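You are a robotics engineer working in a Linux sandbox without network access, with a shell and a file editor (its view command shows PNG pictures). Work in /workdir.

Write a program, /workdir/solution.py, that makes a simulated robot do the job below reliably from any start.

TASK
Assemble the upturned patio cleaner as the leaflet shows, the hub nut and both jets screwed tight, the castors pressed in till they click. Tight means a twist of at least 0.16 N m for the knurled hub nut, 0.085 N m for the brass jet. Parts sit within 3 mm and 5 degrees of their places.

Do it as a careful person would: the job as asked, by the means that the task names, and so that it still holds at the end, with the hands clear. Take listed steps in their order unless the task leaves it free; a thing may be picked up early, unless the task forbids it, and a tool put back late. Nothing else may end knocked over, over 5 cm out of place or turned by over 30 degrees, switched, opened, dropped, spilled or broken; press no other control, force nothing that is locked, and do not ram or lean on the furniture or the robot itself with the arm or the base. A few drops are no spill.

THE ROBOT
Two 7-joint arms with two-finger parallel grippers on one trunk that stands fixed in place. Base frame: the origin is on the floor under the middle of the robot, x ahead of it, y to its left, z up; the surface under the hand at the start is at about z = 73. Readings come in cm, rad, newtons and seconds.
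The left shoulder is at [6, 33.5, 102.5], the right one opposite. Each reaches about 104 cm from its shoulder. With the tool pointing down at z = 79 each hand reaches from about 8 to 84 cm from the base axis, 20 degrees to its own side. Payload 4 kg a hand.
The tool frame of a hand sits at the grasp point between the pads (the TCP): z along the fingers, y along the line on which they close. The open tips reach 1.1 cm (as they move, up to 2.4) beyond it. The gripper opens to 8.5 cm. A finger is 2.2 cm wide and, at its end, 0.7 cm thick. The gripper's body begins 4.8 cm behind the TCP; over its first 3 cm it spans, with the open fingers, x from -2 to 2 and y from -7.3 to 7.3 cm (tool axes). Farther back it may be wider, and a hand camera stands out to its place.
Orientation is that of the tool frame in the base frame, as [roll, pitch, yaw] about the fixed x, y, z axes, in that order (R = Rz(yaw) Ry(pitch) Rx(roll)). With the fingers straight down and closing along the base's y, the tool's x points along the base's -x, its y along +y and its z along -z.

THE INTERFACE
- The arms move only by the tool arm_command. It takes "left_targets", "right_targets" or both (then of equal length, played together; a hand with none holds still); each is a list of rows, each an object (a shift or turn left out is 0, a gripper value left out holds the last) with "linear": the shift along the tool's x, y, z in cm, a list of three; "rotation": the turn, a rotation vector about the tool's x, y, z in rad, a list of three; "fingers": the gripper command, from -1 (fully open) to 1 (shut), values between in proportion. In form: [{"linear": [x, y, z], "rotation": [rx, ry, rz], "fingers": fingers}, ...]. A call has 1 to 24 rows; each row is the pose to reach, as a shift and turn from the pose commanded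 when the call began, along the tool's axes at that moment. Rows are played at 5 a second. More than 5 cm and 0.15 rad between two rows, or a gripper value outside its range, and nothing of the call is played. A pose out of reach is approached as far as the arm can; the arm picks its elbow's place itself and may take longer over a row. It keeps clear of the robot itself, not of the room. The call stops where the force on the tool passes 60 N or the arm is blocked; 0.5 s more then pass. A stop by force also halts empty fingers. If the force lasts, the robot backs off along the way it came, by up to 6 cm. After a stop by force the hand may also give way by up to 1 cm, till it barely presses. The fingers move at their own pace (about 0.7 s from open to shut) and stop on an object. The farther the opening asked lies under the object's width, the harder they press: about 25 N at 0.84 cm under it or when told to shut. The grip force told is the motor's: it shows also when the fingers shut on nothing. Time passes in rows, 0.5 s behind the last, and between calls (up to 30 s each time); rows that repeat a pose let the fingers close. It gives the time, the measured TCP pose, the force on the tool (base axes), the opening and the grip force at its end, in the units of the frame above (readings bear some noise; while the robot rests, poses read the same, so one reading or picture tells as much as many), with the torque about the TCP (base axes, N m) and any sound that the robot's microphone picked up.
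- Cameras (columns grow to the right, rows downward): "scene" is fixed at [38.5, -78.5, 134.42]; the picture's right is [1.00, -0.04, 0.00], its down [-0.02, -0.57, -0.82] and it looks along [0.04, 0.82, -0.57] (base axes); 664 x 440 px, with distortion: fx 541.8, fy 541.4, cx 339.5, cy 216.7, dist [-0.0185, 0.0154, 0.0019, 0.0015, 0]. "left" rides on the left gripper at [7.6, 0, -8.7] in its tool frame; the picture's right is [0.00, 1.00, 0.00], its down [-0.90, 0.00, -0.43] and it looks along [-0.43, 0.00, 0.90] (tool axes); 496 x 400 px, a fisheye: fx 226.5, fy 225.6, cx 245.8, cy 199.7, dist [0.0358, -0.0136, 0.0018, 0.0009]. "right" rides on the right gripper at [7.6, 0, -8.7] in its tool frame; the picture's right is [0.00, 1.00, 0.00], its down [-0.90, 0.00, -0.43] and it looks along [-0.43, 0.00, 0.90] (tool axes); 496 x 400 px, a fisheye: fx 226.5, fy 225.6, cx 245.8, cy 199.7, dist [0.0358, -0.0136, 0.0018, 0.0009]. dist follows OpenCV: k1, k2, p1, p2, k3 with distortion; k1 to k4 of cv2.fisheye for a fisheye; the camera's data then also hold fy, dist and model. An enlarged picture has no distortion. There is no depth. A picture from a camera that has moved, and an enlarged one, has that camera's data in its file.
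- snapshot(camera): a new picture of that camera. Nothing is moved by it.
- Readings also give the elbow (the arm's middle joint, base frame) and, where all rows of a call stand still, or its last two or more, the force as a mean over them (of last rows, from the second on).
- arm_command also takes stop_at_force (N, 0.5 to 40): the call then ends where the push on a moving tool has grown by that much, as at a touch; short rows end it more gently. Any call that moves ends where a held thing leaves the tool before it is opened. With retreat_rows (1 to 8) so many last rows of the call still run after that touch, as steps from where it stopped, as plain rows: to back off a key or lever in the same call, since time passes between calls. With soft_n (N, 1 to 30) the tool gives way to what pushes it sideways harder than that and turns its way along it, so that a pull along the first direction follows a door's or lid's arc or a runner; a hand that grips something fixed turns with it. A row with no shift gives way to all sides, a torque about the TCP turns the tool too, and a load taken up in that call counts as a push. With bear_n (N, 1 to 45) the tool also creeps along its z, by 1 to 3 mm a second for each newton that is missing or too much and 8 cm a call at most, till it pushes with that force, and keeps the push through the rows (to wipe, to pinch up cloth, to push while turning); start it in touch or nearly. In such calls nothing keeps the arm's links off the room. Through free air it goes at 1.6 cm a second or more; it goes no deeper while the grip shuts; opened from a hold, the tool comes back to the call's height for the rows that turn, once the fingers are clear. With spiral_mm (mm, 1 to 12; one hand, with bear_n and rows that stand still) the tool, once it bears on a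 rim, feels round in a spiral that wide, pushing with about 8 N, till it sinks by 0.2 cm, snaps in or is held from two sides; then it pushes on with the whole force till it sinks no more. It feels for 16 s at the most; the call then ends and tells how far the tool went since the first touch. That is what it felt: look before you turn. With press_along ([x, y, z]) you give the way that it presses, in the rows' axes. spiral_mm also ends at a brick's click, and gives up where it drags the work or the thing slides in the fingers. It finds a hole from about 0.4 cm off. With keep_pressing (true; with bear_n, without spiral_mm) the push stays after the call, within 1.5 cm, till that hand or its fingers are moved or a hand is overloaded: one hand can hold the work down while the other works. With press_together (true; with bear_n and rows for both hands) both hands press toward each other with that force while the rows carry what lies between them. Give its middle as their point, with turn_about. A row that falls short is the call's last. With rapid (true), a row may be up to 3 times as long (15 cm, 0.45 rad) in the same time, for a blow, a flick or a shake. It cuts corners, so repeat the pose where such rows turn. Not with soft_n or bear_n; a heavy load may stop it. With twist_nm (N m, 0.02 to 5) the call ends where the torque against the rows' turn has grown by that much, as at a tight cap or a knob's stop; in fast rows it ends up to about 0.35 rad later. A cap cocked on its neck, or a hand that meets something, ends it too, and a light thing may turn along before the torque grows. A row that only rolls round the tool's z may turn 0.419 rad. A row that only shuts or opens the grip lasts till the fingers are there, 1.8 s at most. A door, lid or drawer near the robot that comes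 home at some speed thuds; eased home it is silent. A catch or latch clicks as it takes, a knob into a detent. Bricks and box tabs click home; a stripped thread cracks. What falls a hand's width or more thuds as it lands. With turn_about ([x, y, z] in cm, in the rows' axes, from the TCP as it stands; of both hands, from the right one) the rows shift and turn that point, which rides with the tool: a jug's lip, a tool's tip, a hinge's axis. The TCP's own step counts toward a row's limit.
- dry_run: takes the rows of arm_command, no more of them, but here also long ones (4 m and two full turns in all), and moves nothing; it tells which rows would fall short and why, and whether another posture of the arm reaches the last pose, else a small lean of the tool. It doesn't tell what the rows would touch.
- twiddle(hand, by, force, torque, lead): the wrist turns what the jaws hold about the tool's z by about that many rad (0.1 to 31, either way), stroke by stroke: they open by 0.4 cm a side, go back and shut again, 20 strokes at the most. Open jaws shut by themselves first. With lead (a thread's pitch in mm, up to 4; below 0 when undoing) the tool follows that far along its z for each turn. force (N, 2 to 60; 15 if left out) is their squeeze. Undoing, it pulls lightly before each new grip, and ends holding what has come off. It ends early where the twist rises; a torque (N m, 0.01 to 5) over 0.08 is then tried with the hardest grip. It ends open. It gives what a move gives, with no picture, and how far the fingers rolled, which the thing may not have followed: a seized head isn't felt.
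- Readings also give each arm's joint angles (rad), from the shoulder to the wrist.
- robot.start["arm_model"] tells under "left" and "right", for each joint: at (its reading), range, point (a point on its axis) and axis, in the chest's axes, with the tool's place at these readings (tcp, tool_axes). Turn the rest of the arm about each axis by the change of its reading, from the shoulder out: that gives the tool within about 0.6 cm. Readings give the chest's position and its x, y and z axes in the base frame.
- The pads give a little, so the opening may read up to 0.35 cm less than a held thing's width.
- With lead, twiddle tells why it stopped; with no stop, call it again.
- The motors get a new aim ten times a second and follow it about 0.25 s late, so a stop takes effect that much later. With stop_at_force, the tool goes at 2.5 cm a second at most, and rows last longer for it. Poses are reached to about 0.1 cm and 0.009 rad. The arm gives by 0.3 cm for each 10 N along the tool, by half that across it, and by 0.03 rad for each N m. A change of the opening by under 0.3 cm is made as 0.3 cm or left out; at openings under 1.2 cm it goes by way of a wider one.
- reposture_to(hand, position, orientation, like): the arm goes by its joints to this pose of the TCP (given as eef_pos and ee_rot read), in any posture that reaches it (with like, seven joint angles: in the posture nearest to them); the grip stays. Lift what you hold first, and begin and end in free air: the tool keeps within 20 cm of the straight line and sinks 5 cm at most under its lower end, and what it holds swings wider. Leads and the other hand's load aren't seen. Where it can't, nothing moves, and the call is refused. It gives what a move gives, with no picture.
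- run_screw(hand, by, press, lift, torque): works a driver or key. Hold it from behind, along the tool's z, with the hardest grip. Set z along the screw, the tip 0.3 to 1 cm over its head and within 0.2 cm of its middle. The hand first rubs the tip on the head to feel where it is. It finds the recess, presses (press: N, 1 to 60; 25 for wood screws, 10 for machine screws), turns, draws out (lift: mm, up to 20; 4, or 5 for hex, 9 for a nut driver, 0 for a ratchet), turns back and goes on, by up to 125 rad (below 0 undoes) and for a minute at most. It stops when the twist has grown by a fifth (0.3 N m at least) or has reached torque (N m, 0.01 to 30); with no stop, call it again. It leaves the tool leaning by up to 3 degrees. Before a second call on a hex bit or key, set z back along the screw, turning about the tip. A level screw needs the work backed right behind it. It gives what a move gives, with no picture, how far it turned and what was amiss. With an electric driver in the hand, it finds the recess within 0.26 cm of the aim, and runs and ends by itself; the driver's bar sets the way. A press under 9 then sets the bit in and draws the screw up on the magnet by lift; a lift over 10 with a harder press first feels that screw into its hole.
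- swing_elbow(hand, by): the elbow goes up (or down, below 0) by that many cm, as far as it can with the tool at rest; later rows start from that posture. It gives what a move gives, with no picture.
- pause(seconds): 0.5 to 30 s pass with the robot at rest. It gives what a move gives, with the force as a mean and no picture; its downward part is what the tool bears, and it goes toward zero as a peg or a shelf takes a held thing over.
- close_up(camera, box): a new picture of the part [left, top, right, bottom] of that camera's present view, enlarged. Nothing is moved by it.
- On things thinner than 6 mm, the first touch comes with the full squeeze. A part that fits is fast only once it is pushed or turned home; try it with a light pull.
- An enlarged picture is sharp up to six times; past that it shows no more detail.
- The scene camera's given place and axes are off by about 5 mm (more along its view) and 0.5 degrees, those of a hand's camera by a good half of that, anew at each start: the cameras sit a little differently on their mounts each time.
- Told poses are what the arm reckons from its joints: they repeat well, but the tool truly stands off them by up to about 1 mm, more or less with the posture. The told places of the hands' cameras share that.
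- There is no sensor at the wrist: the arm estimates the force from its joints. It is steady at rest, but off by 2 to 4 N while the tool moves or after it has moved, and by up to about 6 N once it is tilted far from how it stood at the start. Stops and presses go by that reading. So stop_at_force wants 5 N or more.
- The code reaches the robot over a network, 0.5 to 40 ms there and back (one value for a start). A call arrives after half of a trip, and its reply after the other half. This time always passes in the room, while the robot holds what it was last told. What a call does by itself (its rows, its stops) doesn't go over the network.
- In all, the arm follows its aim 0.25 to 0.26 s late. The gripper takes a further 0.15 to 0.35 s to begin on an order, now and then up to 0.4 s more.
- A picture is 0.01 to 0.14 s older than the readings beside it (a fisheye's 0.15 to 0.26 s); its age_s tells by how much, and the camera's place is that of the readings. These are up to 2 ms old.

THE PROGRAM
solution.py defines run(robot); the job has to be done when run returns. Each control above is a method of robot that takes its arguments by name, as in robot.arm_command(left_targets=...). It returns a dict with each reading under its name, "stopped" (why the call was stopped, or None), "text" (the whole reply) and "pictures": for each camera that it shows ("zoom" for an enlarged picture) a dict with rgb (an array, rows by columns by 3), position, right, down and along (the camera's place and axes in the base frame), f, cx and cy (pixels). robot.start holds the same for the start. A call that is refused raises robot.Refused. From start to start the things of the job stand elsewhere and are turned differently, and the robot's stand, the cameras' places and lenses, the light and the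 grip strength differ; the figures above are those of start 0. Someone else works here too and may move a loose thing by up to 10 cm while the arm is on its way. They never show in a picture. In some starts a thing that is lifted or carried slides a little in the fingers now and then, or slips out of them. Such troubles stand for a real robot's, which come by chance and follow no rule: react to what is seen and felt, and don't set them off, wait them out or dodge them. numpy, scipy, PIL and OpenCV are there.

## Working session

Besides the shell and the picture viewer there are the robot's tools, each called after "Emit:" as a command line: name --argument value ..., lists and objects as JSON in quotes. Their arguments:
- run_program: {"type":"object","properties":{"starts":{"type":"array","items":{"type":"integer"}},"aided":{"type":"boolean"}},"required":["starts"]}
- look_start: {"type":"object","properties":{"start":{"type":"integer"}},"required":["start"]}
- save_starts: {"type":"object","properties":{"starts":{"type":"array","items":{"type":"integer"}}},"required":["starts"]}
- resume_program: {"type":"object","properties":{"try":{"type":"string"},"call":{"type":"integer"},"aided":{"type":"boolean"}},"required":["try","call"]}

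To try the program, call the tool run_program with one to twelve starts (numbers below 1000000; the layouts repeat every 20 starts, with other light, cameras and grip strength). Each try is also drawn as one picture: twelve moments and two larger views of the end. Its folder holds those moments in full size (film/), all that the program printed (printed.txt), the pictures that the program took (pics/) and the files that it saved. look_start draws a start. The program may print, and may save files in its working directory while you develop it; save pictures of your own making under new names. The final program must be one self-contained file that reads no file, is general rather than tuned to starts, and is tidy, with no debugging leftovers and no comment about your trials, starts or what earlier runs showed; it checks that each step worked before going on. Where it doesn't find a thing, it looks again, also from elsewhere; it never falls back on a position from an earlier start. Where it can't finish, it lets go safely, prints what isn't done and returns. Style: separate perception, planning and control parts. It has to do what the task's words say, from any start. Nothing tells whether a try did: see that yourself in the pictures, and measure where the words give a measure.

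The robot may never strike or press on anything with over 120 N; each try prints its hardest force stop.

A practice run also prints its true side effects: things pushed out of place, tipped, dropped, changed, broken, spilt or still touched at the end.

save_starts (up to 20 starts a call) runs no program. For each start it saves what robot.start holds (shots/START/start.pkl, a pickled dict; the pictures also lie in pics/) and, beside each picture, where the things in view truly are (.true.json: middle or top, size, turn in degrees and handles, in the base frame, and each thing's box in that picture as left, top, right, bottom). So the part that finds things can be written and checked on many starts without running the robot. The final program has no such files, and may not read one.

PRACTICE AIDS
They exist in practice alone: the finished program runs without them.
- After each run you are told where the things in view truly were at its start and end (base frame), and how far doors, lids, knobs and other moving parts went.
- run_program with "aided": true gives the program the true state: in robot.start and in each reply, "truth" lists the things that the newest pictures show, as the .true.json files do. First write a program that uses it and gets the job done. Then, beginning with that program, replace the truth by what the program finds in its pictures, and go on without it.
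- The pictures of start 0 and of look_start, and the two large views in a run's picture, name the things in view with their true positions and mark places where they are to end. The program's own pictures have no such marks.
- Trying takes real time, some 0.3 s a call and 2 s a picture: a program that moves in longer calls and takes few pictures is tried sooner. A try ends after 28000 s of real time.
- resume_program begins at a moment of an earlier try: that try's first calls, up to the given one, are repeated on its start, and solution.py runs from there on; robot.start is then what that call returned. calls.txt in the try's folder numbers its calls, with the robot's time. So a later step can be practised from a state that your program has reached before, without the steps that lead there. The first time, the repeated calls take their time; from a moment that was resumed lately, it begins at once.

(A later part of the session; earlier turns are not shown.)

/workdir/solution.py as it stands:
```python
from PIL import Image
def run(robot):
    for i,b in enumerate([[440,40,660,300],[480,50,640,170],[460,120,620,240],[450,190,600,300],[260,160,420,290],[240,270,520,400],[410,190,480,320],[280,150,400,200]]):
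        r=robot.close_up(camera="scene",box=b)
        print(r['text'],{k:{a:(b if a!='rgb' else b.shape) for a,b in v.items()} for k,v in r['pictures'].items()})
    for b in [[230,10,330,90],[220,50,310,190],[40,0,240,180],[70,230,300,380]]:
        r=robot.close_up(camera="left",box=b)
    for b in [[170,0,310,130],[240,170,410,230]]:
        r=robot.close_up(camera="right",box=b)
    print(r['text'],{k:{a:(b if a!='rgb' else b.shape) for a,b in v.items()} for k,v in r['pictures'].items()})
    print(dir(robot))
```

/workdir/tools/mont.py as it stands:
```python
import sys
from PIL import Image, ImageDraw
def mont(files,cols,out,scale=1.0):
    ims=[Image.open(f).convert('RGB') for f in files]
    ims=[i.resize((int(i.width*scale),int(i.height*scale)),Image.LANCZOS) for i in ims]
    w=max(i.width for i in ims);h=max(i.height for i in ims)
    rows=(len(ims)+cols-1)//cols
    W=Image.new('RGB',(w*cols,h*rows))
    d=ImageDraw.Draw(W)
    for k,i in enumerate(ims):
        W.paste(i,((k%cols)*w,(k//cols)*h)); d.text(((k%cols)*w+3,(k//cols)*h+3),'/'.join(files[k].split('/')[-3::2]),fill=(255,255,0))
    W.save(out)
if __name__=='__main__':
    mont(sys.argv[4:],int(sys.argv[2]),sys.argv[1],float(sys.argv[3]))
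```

View /tmp/m.png

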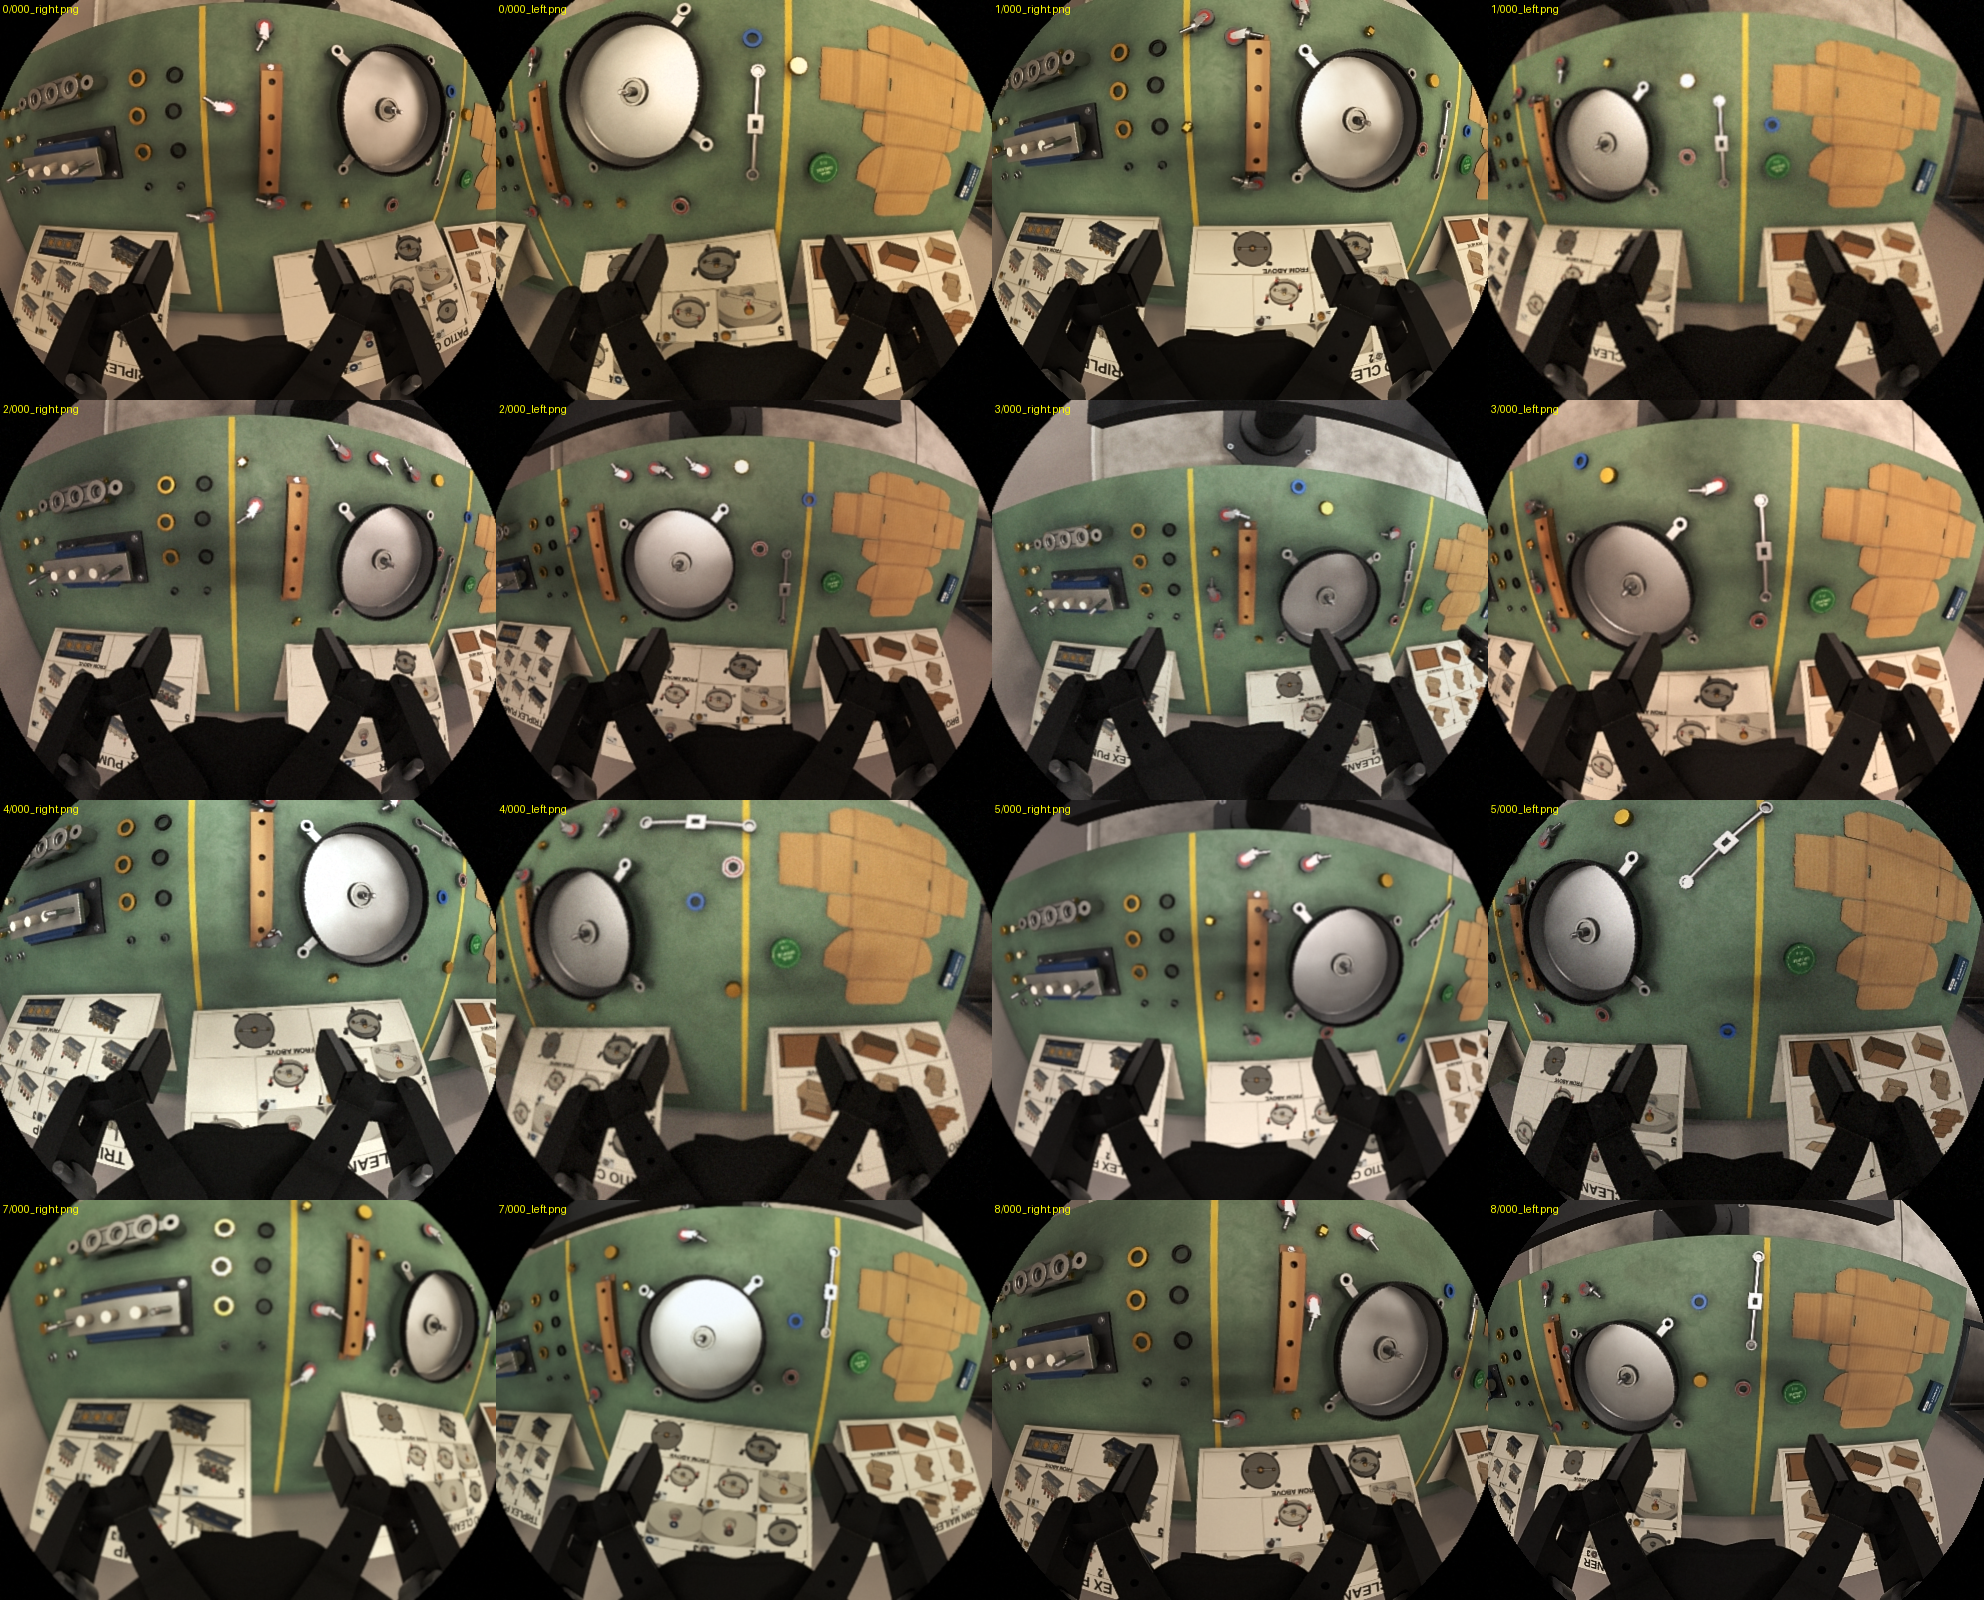

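View /tmp/m2.png

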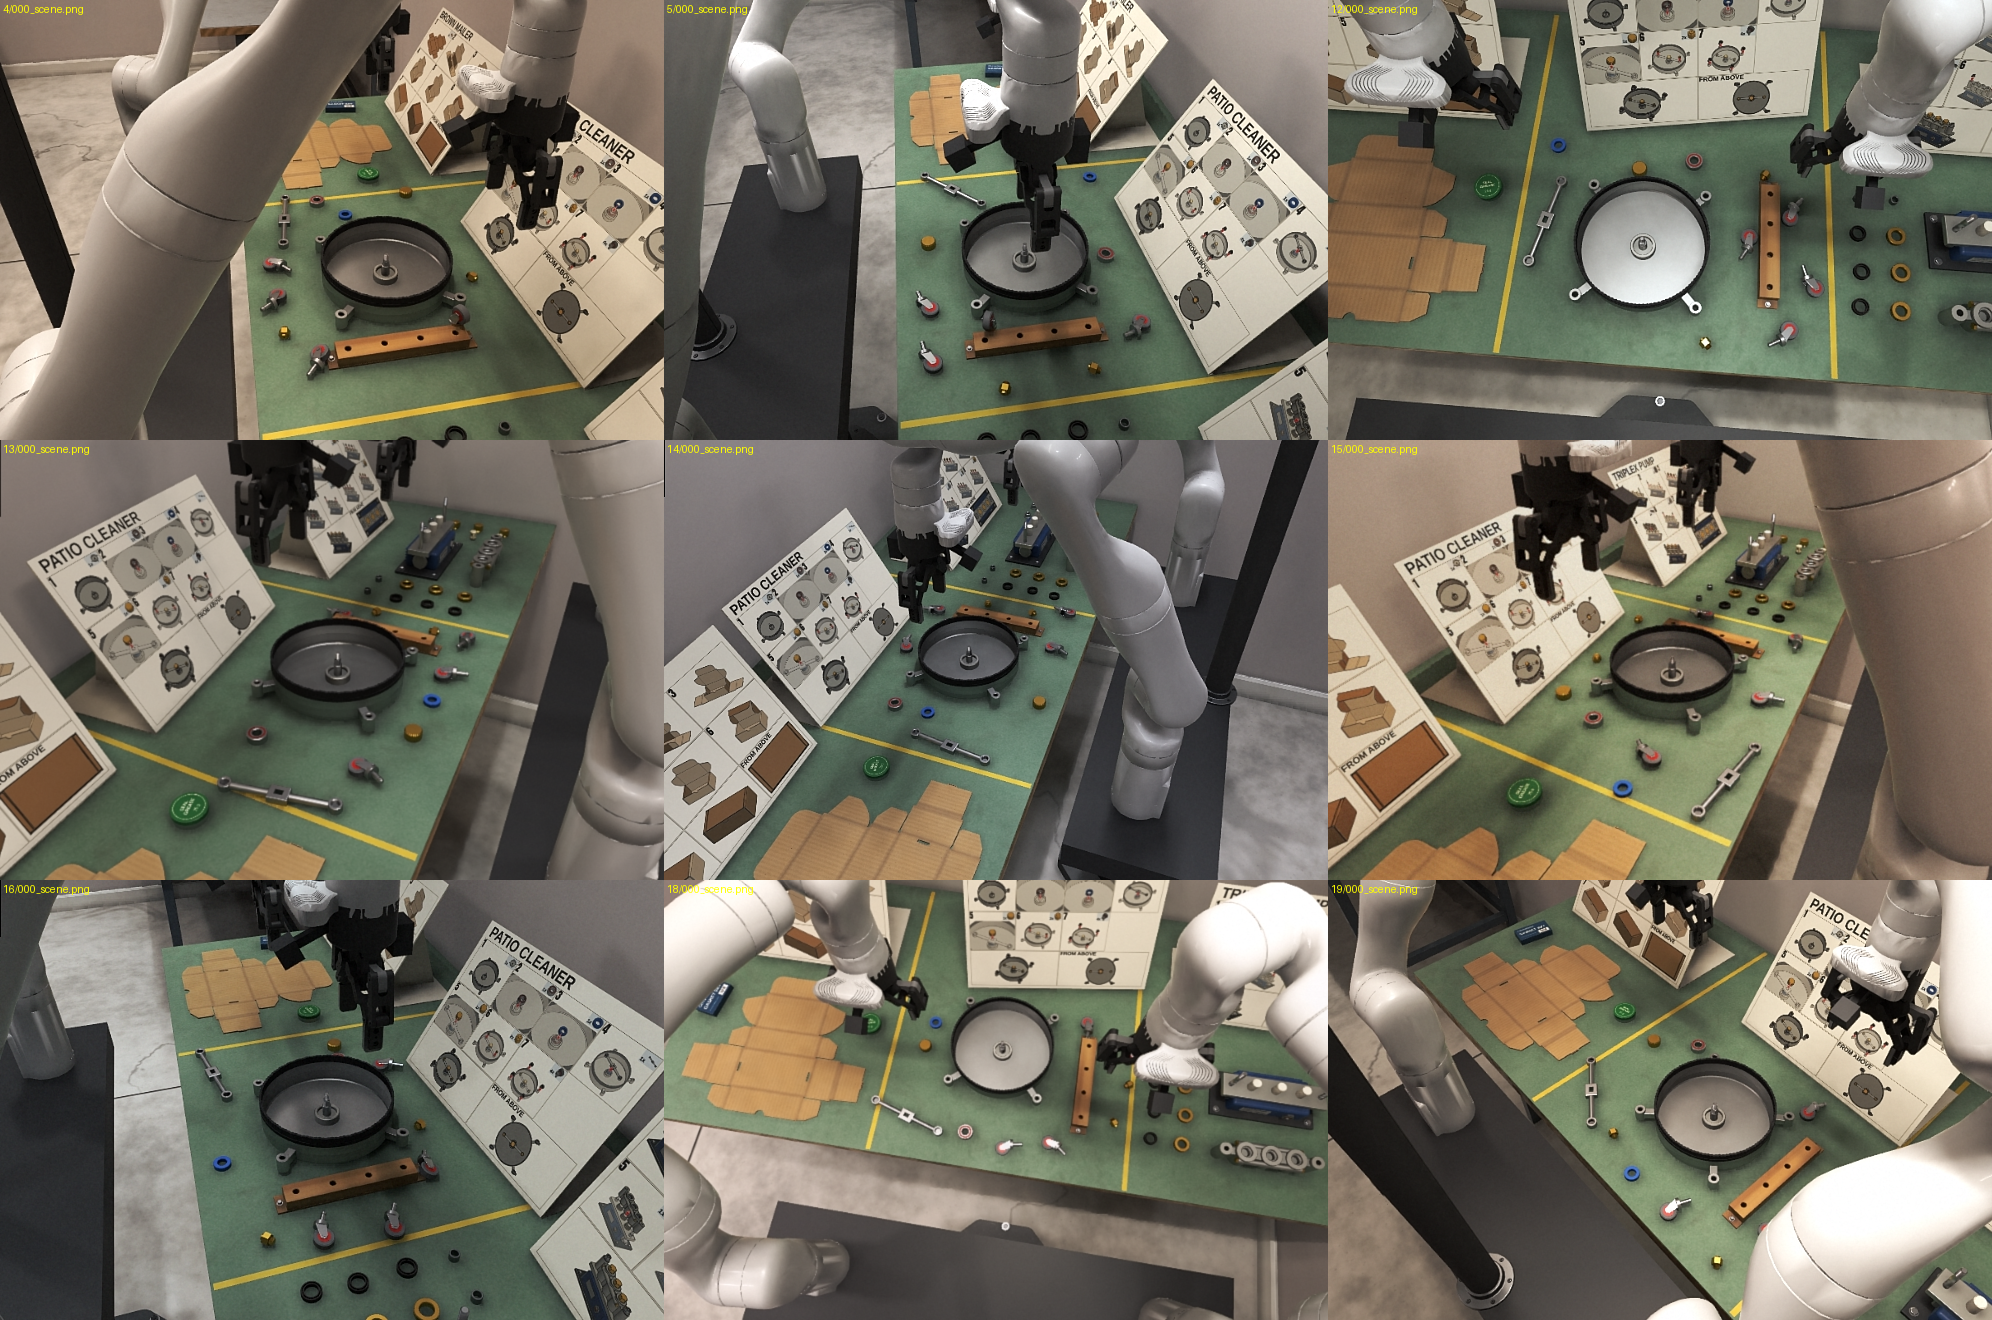

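```bash
cd /workdir; mkdir -p dev; cat > dev/base.py <<'E'
import math, time, pickle
import numpy as np
import cv2
from scipy.spatial.transform import Rotation as Rot
def rpy2R(r): return Rot.from_euler('xyz',r).as_matrix()
def R2rpy(R): return Rot.from_matrix(R).as_euler('xyz')
def rv(v): return Rot.from_rotvec(v).as_matrix()
def lg(R): return Rot.from_matrix(R).as_rotvec()
DOWN=np.diag([-1.,1,-1])
def down(yaw=0.,tilt=0.): return rv([0,0,yaw])@DOWN@rv([0,tilt,0])
class B:
    def __init__(s,robot):
        s.r=robot; s.last=robot.start; s.n=0
    def pose(s,h): return np.array(s.last[h+'_eef_pos']),rpy2R(s.last[h+'_ee_rot'])
    def call(s,name,**k):
        t=time.time(); r=getattr(s.r,name)(**k); s.n+=1
        if 'left_eef_pos' in r: s.last=r
        s.dt=time.time()-t
        return r
    def move(s,h,p=None,R=None,f=None,step=4.,rstep=.14,hold=0,**k):
        while True:
            p0,R0=s.pose(h)
            p1=p0 if p is None else np.array(p,float); R1=R0 if R is None else R
            d=R0.T@(p1-p0); w=lg(R0.T@R1)
            n=max(1,math.ceil(max(np.linalg.norm(d)/step,np.linalg.norm(w)/rstep)))
            m=min(n,24-hold)
            rows=[dict(linear=(d*i/n).tolist(),rotation=(w*i/n).tolist()) for i in range(1,m+1)]
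            rows+=[dict(rows[-1]) for _ in range(hold)]
            if f is not None:
                for x in rows: x['fingers']=f
            r=s.call('arm_command',**{h+'_targets':rows},**k)
            if m==n or r['stopped']: return r
    def grip(s,h,f,n=2):
        return s.call('arm_command',**{h+'_targets':[dict(fingers=f)]*n})
    def zoom(s,cam,pt,half):
        if cam=='scene': c=s.r.start['pictures']['scene'] if 'scene' in s.r.start['pictures'] else None; pos,ax=c['position'],np.array([c['right'],c['down'],c['along']]); q=ax@(np.array(pt)-pos); u=c['f']*q[:2]/q[2]+[c['cx'],c['cy']]; W,H=664,440
        else:
            p,R=s.pose(cam); pos=p+R@[7.6,0,-8.7]; ax=np.array([[0,1,0],[-.9027,0,-.4303],[-.4303,0,.9027]])@R.T
            q=ax@(np.array(pt)-pos); rr=np.hypot(*q[:2]); th=math.atan2(rr,q[2]); u=226*th*(1+.0358*th**2-.0136*th**4)*q[:2]/max(rr,1e-9)+[245.8,199.7]; W,H=496,400
        box=[max(0,int(u[0]-half)),max(0,int(u[1]-half)),min(W,int(u[0]+half)),min(H,int(u[1]+half))]
        r=s.call('close_up',camera=cam,box=box); z=r['pictures']['zoom']
        print('zoom',s.n,cam,box,r['text'],z['f'],z['cx'],z['cy'],z['rgb'].shape,round(s.dt,2))
        return z
    def aim(s,h,pt,dist,yaw=0.,tilt=0.,**k):
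        R=down(yaw,tilt); al=R@[-.4303,0,.9027]
        return s.move(h,np.array(pt)-al*dist-R@[7.6,0,-8.7],R,**k)
    def show(s,h,tag=''):
        r=s.last; print(tag,r['clock'],r[h+'_eef_pos'],r[h+'_ee_rot'],'F',r[h+'_wrist_force'],'T',r[h+'_torque'],'gap',r[h+'_finger_gap'],r[h+'_gripper_force'],r['stopped'],round(s.dt,2))
E
cat > /tmp/e.py <<'E'
def run(robot):
    b=B(robot)
    print(robot.start.keys()); print(robot.start['truth'])
    r=b.move('left',[45,25,95]); print(r['text'],r.keys(),r['pictures'].keys(),b.dt)
    r=b.call('dry_run',left_targets=[dict(linear=[0,0,5],rotation=[0,0,-1.5])]); print(r)
    r=b.call('dry_run',left_targets=[dict(linear=[0,0,5],rotation=[0,0,1.5])]); print(r)
    D=[41.2,3.1,77]
    b.aim('left',D,20,0,0); b.show('left'); b.zoom('left',D,42); b.zoom('left',D,150)
    b.aim('left',D,22,0,-.6); b.show('left'); b.zoom('left',D,42)
    b.aim('left',D,22,-1.5,-.6); b.show('left'); b.zoom('left',D,42)
    b.aim('left',D,22,-1.5,0); b.show('left'); b.zoom('left',D,42)
    b.aim('left',D,22,-1.5,.444); b.show('left'); b.zoom('left',D,42); b.zoom('left',D,150)
    b.move('left',[45,25,95],down(0))
    for P,hh in ([47,21.3,73.6],110),([34.2,20.8,73.6],42),([38.1,27.3,73.7],42):
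        b.aim('left',P,20,0,.444); b.show('left'); b.zoom('left',P,hh)
    b.move('left',[45,30,100],down(0))
    for P,hh in ([30.7,-19.6,74.0],45),([42.2,-26.0,74.0],45),([60.4,-10.6,73.8],42),([60.0,-2.6,73.8],42):
        b.aim('right',P,20,0,0); b.show('right'); b.zoom('right',P,hh)
        b.aim('right',P,20,0,.444 if P[0]<50 else -.3); b.show('right'); b.zoom('right',P,hh)
    print(b.last['truth'])
E
cat dev/base.py /tmp/e.py > solution.py
```

```text
(no output)
```

Emit:
run_program --starts '[0]' --aided true

```text
start 0: the program ran to its end; ended at 33 s after 39 calls; force stops 0; side effects: none; picture: runs/003_start0/film.png
truly, at the start (base frame, cm): patio cleaner deck middle [41.2, 3.1, 75.9], turned 98.0 degrees; ball bearing middle [60.4, 9.0, 73.6], turned 40.0 degrees; seal collar middle [34.2, 20.8, 73.4], turned 63.0 degrees; spray bar middle [47.0, 21.3, 73.6], turned -2.0 degrees; knurled hub nut middle [38.1, 27.3, 73.7], turned -142.0 degrees; castor middle [30.7, -19.6, 74.0], turned -117.0 degrees; castor middle [62.2, -30.5, 74.0], turned 167.0 degrees; castor middle [59.3, -17.4, 74.1], turned 159.0 degrees; castor middle [42.2, -26.0, 74.0], turned 144.0 degrees; brass jet middle [60.4, -10.6, 73.8], turned 171.0 degrees; brass jet middle [60.0, -2.6, 73.8], turned 112.0 degrees; grease tin middle [53.5, 32.3, 73.8], turned -75.0 degrees; cup seal middle [49.8, -33.8, 73.4], turned -90.0 degrees; hollow dowel middle [56.5, -34.0, 73.6], turned -90.0 degrees; cup seal middle [42.9, -34.1, 73.4], turned -90.0 degrees; brown mailer right inner wall middle [38.7, 33.7, 73.1], turned to -0.0 degrees (shut 90.0, open 0.0)
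truly, at the end (base frame, cm): patio cleaner deck middle [41.2, 3.1, 75.9], turned 98.0 degrees; ball bearing middle [60.4, 9.0, 73.6], turned 40.0 degrees; seal collar middle [34.2, 20.8, 73.4], turned 63.0 degrees; spray bar middle [47.0, 21.3, 73.6], turned -2.0 degrees; knurled hub nut middle [38.1, 27.3, 73.7], turned -142.0 degrees; castor middle [30.7, -19.6, 74.0], turned -117.0 degrees; castor middle [62.2, -30.5, 74.0], turned 167.0 degrees; castor middle [59.3, -17.4, 74.1], turned 159.0 degrees; castor middle [42.2, -26.0, 74.0], turned 144.0 degrees; brass jet middle [60.4, -10.6, 73.8], turned 171.0 degrees; brass jet middle [60.0, -2.6, 73.8], turned 112.0 degrees; leaflet middle [78.5, 6.2, 86.3], turned -79.0 degrees; grease tin middle [53.5, 32.3, 73.8], turned -75.0 degrees; brown mailer right inner wall middle [38.7, 33.7, 73.1], turned to -0.0 degrees (shut 90.0, open 0.0); brown mailer right wall top middle [38.7, 36.7, 73.1], turned to -0.0 degrees (shut 90.0, open 0.0); brown mailer right back ear middle [46.0, 41.0, 73.1], turned to 0.0 degrees (shut 90.0, open 0.0)
truly, parts that move: brown mailer right inner wall turns from 90 (shut) to 0 (open) degrees: -0 at the start, -0 to -0 on the way, -0 at the end; brown mailer right wall top turns from 90 (shut) to 0 (open) degrees: -0 at the start, -0 to -0 on the way, -0 at the end; brown mailer right back ear turns from 90 (shut) to 0 (open) degrees: 0 at the start, 0 to 0 on the way, 0 at the end; brown mailer right outer wall turns from 90 (shut) to 0 (open) degrees: -0 at the start, -0 to -0 on the way, -0 at the end; brown mailer right lid wing turns from 90 (shut) to 0 (open) degrees: 0 at the start, 0 to 0 on the way, 0 at the end; brown mailer right front ear turns from 90 (shut) to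 0 (open) degrees: -0 at the start, -0 to -0 on the way, -0 at the end
-0.06, 0.0, -0.01] gap 8.53 0.1 None 0.35
zoom 39 right [203, 157, 287, 241] 5.76 times; it has an f, cx and cy of its own 1304.2 252.5 251.8 (496, 496, 3) 0.35
[{'name': 'patio cleaner deck', 'centre': [41.2, 3.1, 75.9], 'size': [22.5, 22.5, 5.8], 'yaw': 98.0, 'tilt': 0, 'foot_top_z': [73.0, 78.8]}, {'name': 'ball bearing', 'centre': [60.4, 9.0, 73.6], 'size': [3.2, 3.2, 1.3], 'yaw': 40.0, 'tilt': 0, 'foot_top_z': [73.0, 74.3]}, {'name': 'seal collar', 'centre': [34.2, 20.8, 73.4], 'size': [2.8, 2.8, 0.8], 'yaw': 63.0, 'tilt': 0, 'foot_top_z': [73.0, 73.8]}, {'name': 'spray bar', 'centre': [47.0, 21.3, 73.6], 'size': [17.6, 2.4, 1.2], 'yaw': -2.0, 'tilt': 0, 'foot_top_z': [73.0, 74.2]}, {'name': 'knurled hub nut', 'centre': [38.1, 27.3, 73.7], 'size': [2.8, 2.8, 1.5], 'yaw': -142.0, 'tilt': 0, 'foot_top_z': [73.0, 74.5]}, {'name': 'castor', 'centre': [30.7, -19.6, 74.0], 'size': [3.4, 2.2, 5.8], 'yaw': -117.0, 'tilt': 92, 'foot_top_z': [72.6, 75.4]}, {'name': 'castor', 'centre': [62.2, -30.5, 74.0], 'size': [3.4, 2.2, 5.8], 'yaw': 167.0, 'tilt': 92, 'foot_top_z': [72.6, 75.4]}, {'name': 'castor', 'centre': [59.3, -17.4, 74.1], 'size': [3.4, 2.2, 5.8], 'yaw': 159.0, 'tilt': 95, 'foot_top_z': [72.7, 75.4]}, {'name': 'castor', 'centre': [42.2, -26.0, 74.0], 'size': [3.4, 2.2, 5.8], 'yaw': 144.0, 'tilt': 92, 'foot_top_z': [72.6, 75.4]}, {'name': 'brass jet', 'centre': [60.4, -10.6, 73.8], 'size': [1.8, 1.6, 2.0], 'yaw': 171.0, 'tilt': 90, 'foot_top_z': [73.0, 74.6]}, {'name': 'brass jet', 'centre': [60.0, -2.6, 73.8], 'size': [1.8, 1.6, 2.0], 'yaw': 112.0, 'tilt': 90, 'foot_top_z': [73.0, 74.6]}, {'name': 'leaflet', 'centre': [78.5, 6.2, 86.3], 'size': [42.0, 19.3, 26.5], 'yaw': -79.0, 'tilt': 0, 'foot_top_z':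 [73.0, 99.5]}, {'name': 'grease tin', 'centre': [53.5, 32.3, 73.8], 'size': [5.0, 5.0, 1.7], 'yaw': -75.0, 'tilt': 0, 'foot_top_z': [73.0, 74.7]}, {'name': 'brown mailer right inner wall', 'centre': [38.7, 33.7, 73.1], 'handles': [[38.7, 31.7, 73.1]], 'moves': 'turns', 'axis': [-1.0, 0.0, 0.0], 'pivot': [38.7, 36.4, 73.1], 'now': -0.0, 'shut_open': [90.0, 0.0]}, {'name': 'brown mailer right wall top', 'centre': [38.7, 36.7, 73.1], 'moves': 'turns', 'axis': [-1.0, 0.0, 0.0], 'pivot': [38.7, 37.1, 73.1], 'now': -0.0, 'shut_open': [90.0, 0.0]}, {'name': 'brown mailer right back ear', 'centre': [46.0, 41.0, 73.1], 'handles': [[45.6, 39.6, 73.1]], 'moves': 'turns', 'axis': [-1.0, 0.0, 0.0], 'pivot': [46.2, 43.0, 73.1], 'now': 0.0, 'shut_open': [90.0, 0.0]}]
```

```bash
cd /workdir; d=$(ls -d runs/* | tail -1); cut -c1-420 $d/printed.txt; ls $d/pics | grep png | tr '\n' ' '
```

```text
dict_keys(['stopped', 'text', 'clock', 'left_eef_pos', 'left_ee_rot', 'left_wrist_force', 'left_torque', 'left_finger_gap', 'left_gripper_force', 'left_joint angles', 'left_elbow', 'right_eef_pos', 'right_ee_rot', 'right_wrist_force', 'right_torque', 'right_finger_gap', 'right_gripper_force', 'right_joint angles', 'right_elbow', 'chest position', 'chest axes', 'truth', 'pictures', 'arm_model'])
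[{'name': 'patio cleaner deck', 'centre': [41.2, 3.1, 75.9], 'size': [22.5, 22.5, 5.8], 'yaw': 98.0, 'tilt': 0, 'foot_top_z': [73.0, 78.8]}, {'name': 'ball bearing', 'centre': [60.4, 9.0, 73.6], 'size': [3.2, 3.2, 1.3], 'yaw': 40.0, 'tilt': 0, 'foot_top_z': [73.0, 74.3]}, {'name': 'seal collar', 'centre': [34.2, 20.8, 73.4], 'size': [2.8, 2.8, 0.8], 'yaw': 63.0, 'tilt': 0, 'foot_top_z': [73.0, 73.8]}, {'name': 'spray
clock: 1.2
left_eef_pos: [45.01, 24.97, 94.99]
left_ee_rot: [-3.14, 0.001, -3.142]
left_wrist_force: [-1.6, 1.0, 1.1]
left_torque: [-0.15, -0.33, 0.09]
left_finger_gap: 8.53
left_gripper_force: 0.0
left_joint angles: [-0.206, 0.37, -0.543, 1.796, 0.218, 1.035, 2.723]
left_elbow: [20.39, 36.7, 141.8]
right_eef_pos: [49.61, -22.31, 102.05]
right_ee_rot: [3.14, 0.002, -3.14]
right_wrist_force: [-1.2, 0.5, 1.1]
right_torque: [-0.07, -0.16, -0.01]
right_finger_gap: 8.53
right_gripper_force: 0.0
right_joint angles: [-0.391, 0.552, -1.035, 1.477, 0.476, 1.381, 2.475]
right_elbow: [25.69, -41.99, 138.61]
left joints allow a turn about the tool's z of: [1.396, -6.283]
chest position: [0.0, 0.01, 102.48]
chest axes: [[1.0, 0.0, 0.0], [0.0, 1.0, 0.0], [0.0, 0.0, 1.0]] dict_keys(['stopped', 'text', 'clock', 'left_eef_pos', 'left_ee_rot', 'left_wrist_force', 'left_torque', 'left_finger_gap', 'left_gripper_force', 'left_joint angles', 'left_elbow', 'right_eef_pos', 'right_ee_rot', 'right_wrist_force', 'right_torque', 'right_finger_gap', 'right_gripper_force', 'right_joint angles', 'right_elbow', "left joints allow a turn
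{'stopped': None, 'text': 'every row is in reach', 'every row is in reach': '', 'truth': [{'name': 'patio cleaner deck', 'centre': [41.2, 3.1, 75.9], 'size': [22.5, 22.5, 5.8], 'yaw': 98.0, 'tilt': 0, 'foot_top_z': [73.0, 78.8]}, {'name': 'ball bearing', 'centre': [60.4, 9.0, 73.6], 'size': [3.2, 3.2, 1.3], 'yaw': 40.0, 'tilt': 0, 'foot_top_z': [73.0, 74.3]}, {'name': 'seal collar', 'centre': [34.2, 20.8, 73.4], 'siz
{'stopped': None, 'text': 'left hand would fall short: row 1 (row 1: joint 6, 7 at its end (1 is at the shoulder); short by 0.3 cm and 0.087 rad; another posture of the arm reaches the last pose)', 'left hand would fall short': 'row 1 (row 1: joint 6, 7 at its end (1 is at the shoulder); short by 0.3 cm and 0.087 rad; another posture of the arm reaches the last pose)', 'truth': [{'name': 'patio cleaner deck', 'centre
 3.2 [40.17, 3.01, 86.35] [3.138, 0.0, -3.14] F [-1.0, 0.4, -0.9] T [-0.13, -0.25, 0.08] gap 8.53 0.0 None 0.41
zoom 5 left [204, 157, 288, 241] 5.76 times; it has an f, cx and cy of its own 1304.2 246.7 251.8 (496, 496, 3) 0.53
zoom 6 left [96, 49, 396, 349] 1.18 times; it has an f, cx and cy of its own 267.4 247.4 249.4 (496, 496, 3) 0.5
 5.2 [33.36, 3.24, 85.1] [-3.138, 0.597, 3.142] F [-0.8, -0.7, -0.4] T [-0.02, -0.23, 0.28] gap 8.53 0.1 None 0.4
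zoom 8 left [202, 158, 286, 242] 5.76 times; it has an f, cx and cy of its own 1304.2 258.7 246.0 (496, 496, 3) 0.53
 9.4 [40.7, 10.88, 85.26] [3.136, 0.6, 1.637] F [-0.6, 0.1, -0.2] T [-0.17, -0.21, 0.12] gap 8.53 0.1 None 0.81
zoom 10 left [202, 156, 286, 240] 5.75 times; it has an f, cx and cy of its own 1302.3 258.4 258.0 (496, 496, 3) 0.42
 11.1 [41.05, 4.97, 88.17] [-3.138, 0.0, 1.644] F [-0.1, 0.7, 1.2] T [-0.14, 0.0, -0.11] gap 8.53 0.1 None 0.4
zoom 12 left [204, 157, 288, 241] 5.76 times; it has an f, cx and cy of its own 1304.2 246.7 251.8 (496, 496, 3) 0.55
 12.5 [41.46, 0.05, 87.84] [-3.14, -0.441, 1.646] F [-0.4, 1.3, -0.2] T [-0.36, -0.06, 0.14] gap 8.53 0.0 None 0.32
zoom 14 left [203, 157, 287, 241] 5.76 times; it has an f, cx and cy of its own 1304.2 252.5 251.8 (496, 496, 3) 0.38
zoom 15 left [95, 49, 395, 349] 1.18 times; it has an f, cx and cy of its own 266.9 249.8 249.4 (496, 496, 3) 0.42
 17.0 [50.09, 21.37, 82.41] [3.133, -0.449, 3.142] F [-1.5, -0.9, -0.8] T [0.2, -0.02, -0.16] gap 8.53 0.1 None 0.32
zoom 18 left [134, 90, 354, 310] 1.91 times; it has an f, cx and cy of its own 432.6 252.7 247.0 (496, 496, 3) 0.59
 18.5 [37.32, 20.79, 82.53] [-3.141, -0.438, 3.141] F [-0.8, 2.1, -1.7] T [-0.23, 0.15, -0.03] gap 8.53 0.1 None 0.42
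zoom 20 left [203, 156, 287, 240] 5.75 times; it has an f, cx and cy of its own 1302.3 252.5 258.0 (496, 496, 3) 0.37
 19.5 [41.17, 27.31, 82.53] [-3.14, -0.449, 3.142] F [-2.8, 0.3, 0.3] T [-0.06, -0.48, 0.09] gap 8.53 0.1 None 0.23
zoom 22 left [203, 158, 287, 242] 5.76 times; it has an f, cx and cy of its own 1304.2 252.5 246.0 (496, 496, 3) 0.37
 23.2 [29.68, -19.57, 83.34] [3.14, 0.002, -3.138] F [0.0, 1.0, -0.9] T [0.17, 0.14, -0.06] gap 8.53 0.1 None 0.5
zoom 25 right [200, 154, 290, 244] 5.36 times; it has an f, cx and cy of its own 1213.3 252.2 251.9 (496, 496, 3) 0.55
 24.6 [33.84, -19.67, 82.95] [3.142, -0.449, 3.136] F [-2.4, 1.9, -1.2] T [-0.28, -0.27, 0.12] gap 8.53 0.0 None 0.32
zoom 27 right [201, 154, 291, 244] 5.36 times; it has an f, cx and cy of its own 1213.3 246.8 251.9 (496, 496, 3) 0.35
 26.0 [41.17, -25.95, 83.28] [-3.141, 0.003, -3.14] F [-1.4, 0.0, 0.5] T [0.0, -0.08, -0.07] gap 8.53 0.1 None 0.33
zoom 29 right [200, 155, 290, 245] 5.35 times; it has an f, cx and cy of its own 1211.6 252.2 246.1 (496, 496, 3) 0.36
 27.4 [45.33, -26.04, 82.9] [-3.14, -0.445, -3.14] F [-0.7, 1.3, -0.4] T [-0.07, -0.07, 0.03] gap 8.53 0.0 None 0.33
zoom 31 right [201, 154, 291, 244] 5.36 times; it has an f, cx and cy of its own 1213.3 246.8 251.9 (496, 496, 3) 0.35
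 29.3 [59.4, -10.47, 83.21] [-3.141, 0.0, 3.14] F [0.0, 1.8, -2.1] T [-0.06, 0.0, 0.02] gap 8.53 0.0 None 0.43
zoom 33 right [202, 157, 286, 241] 5.75 times; it has an f, cx and cy of its own 1302.3 258.7 252.2 (496, 496, 3) 0.51
 30.5 [56.7, -10.73, 82.44] [3.136, 0.304, -3.138] F [-0.1, -0.1, 0.9] T [0.12, 0.1, -0.18] gap 8.53 0.1 None 0.26
zoom 35 right [204, 157, 288, 241] 5.76 times; it has an f, cx and cy of its own 1304.2 246.7 251.8 (496, 496, 3) 0.35
 31.8 [59.06, -2.61, 83.15] [-3.138, -0.003, 3.138] F [-0.8, 1.6, 0.3] T [-0.18, -0.19, 0.01] gap 8.53 0.2 None 0.3
zoom 37 right [204, 157, 288, 241] 5.76 times; it has an f, cx and cy of its own 1304.2 246.7 251.8 (496, 496, 3) 0.34
 33.1 [56.23, -2.58, 82.46] [3.138, 0.302, 3.142] F [1.2, 0.6, -0.3] T [-0.06, 0.0, -0.01] gap 8.53 0.1 None 0.35
zoom 39 right [203, 157, 287, 241] 5.76 times; it has an f, cx and cy of its own 1304.2 252.5 251.8 (496, 496, 3) 0.35
[{'name': 'patio cleaner deck', 'centre': [41.2, 3.1, 75.9], 'size': [22.5, 22.5, 5.8], 'yaw': 98.0, 'tilt': 0, 'foot_top_z': [73.0, 78.8]}, {'name': 'ball bearing', 'centre': [60.4, 9.0, 73.6], 'size': [3.2, 3.2, 1.3], 'yaw': 40.0, 'tilt': 0, 'foot_top_z': [73.0, 74.3]}, {'name': 'seal collar', 'centre': [34.2, 20.8, 73.4], 'size': [2.8, 2.8, 0.8], 'yaw': 63.0, 'tilt': 0, 'foot_top_z': [73.0, 73.8]}, {'name': 'spray
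000_left.png 000_right.png 000_scene.png 005_zoom.png 006_zoom.png 009_zoom.png 011_zoom.png 014_zoom.png 016_zoom.png 017_zoom.png 021_zoom.png 023_zoom.png 025_zoom.png 029_zoom.png 031_zoom.png 033_zoom.png 035_zoom.png 038_zoom.png 040_zoom.png 042_zoom.png 044_zoom.png 
```

```bash
cd /workdir; d=$(ls -d runs/* | tail -1); python3 tools/mont.py /tmp/m.png 4 1 $(ls $d/pics/*zoom*.png | head -10); python3 tools/mont.py /tmp/m2.png 4 1 $(ls $d/pics/*zoom*.png | tail -8); cat $d/calls.txt | head -20
```

```text
1 1.2 s arm_command
2 1.2 s dry_run
3 1.2 s dry_run
4 3.2 s arm_command
5 3.2 s close_up
6 3.3 s close_up
7 5.2 s arm_command
8 5.2 s close_up
9 9.4 s arm_command
10 9.4 s close_up
11 11.1 s arm_command
12 11.2 s close_up
13 12.5 s arm_command
14 12.5 s close_up
15 12.6 s close_up
16 15.5 s arm_command
17 17.0 s arm_command
18 17.0 s close_up
19 18.5 s arm_command
20 18.6 s close_up
```

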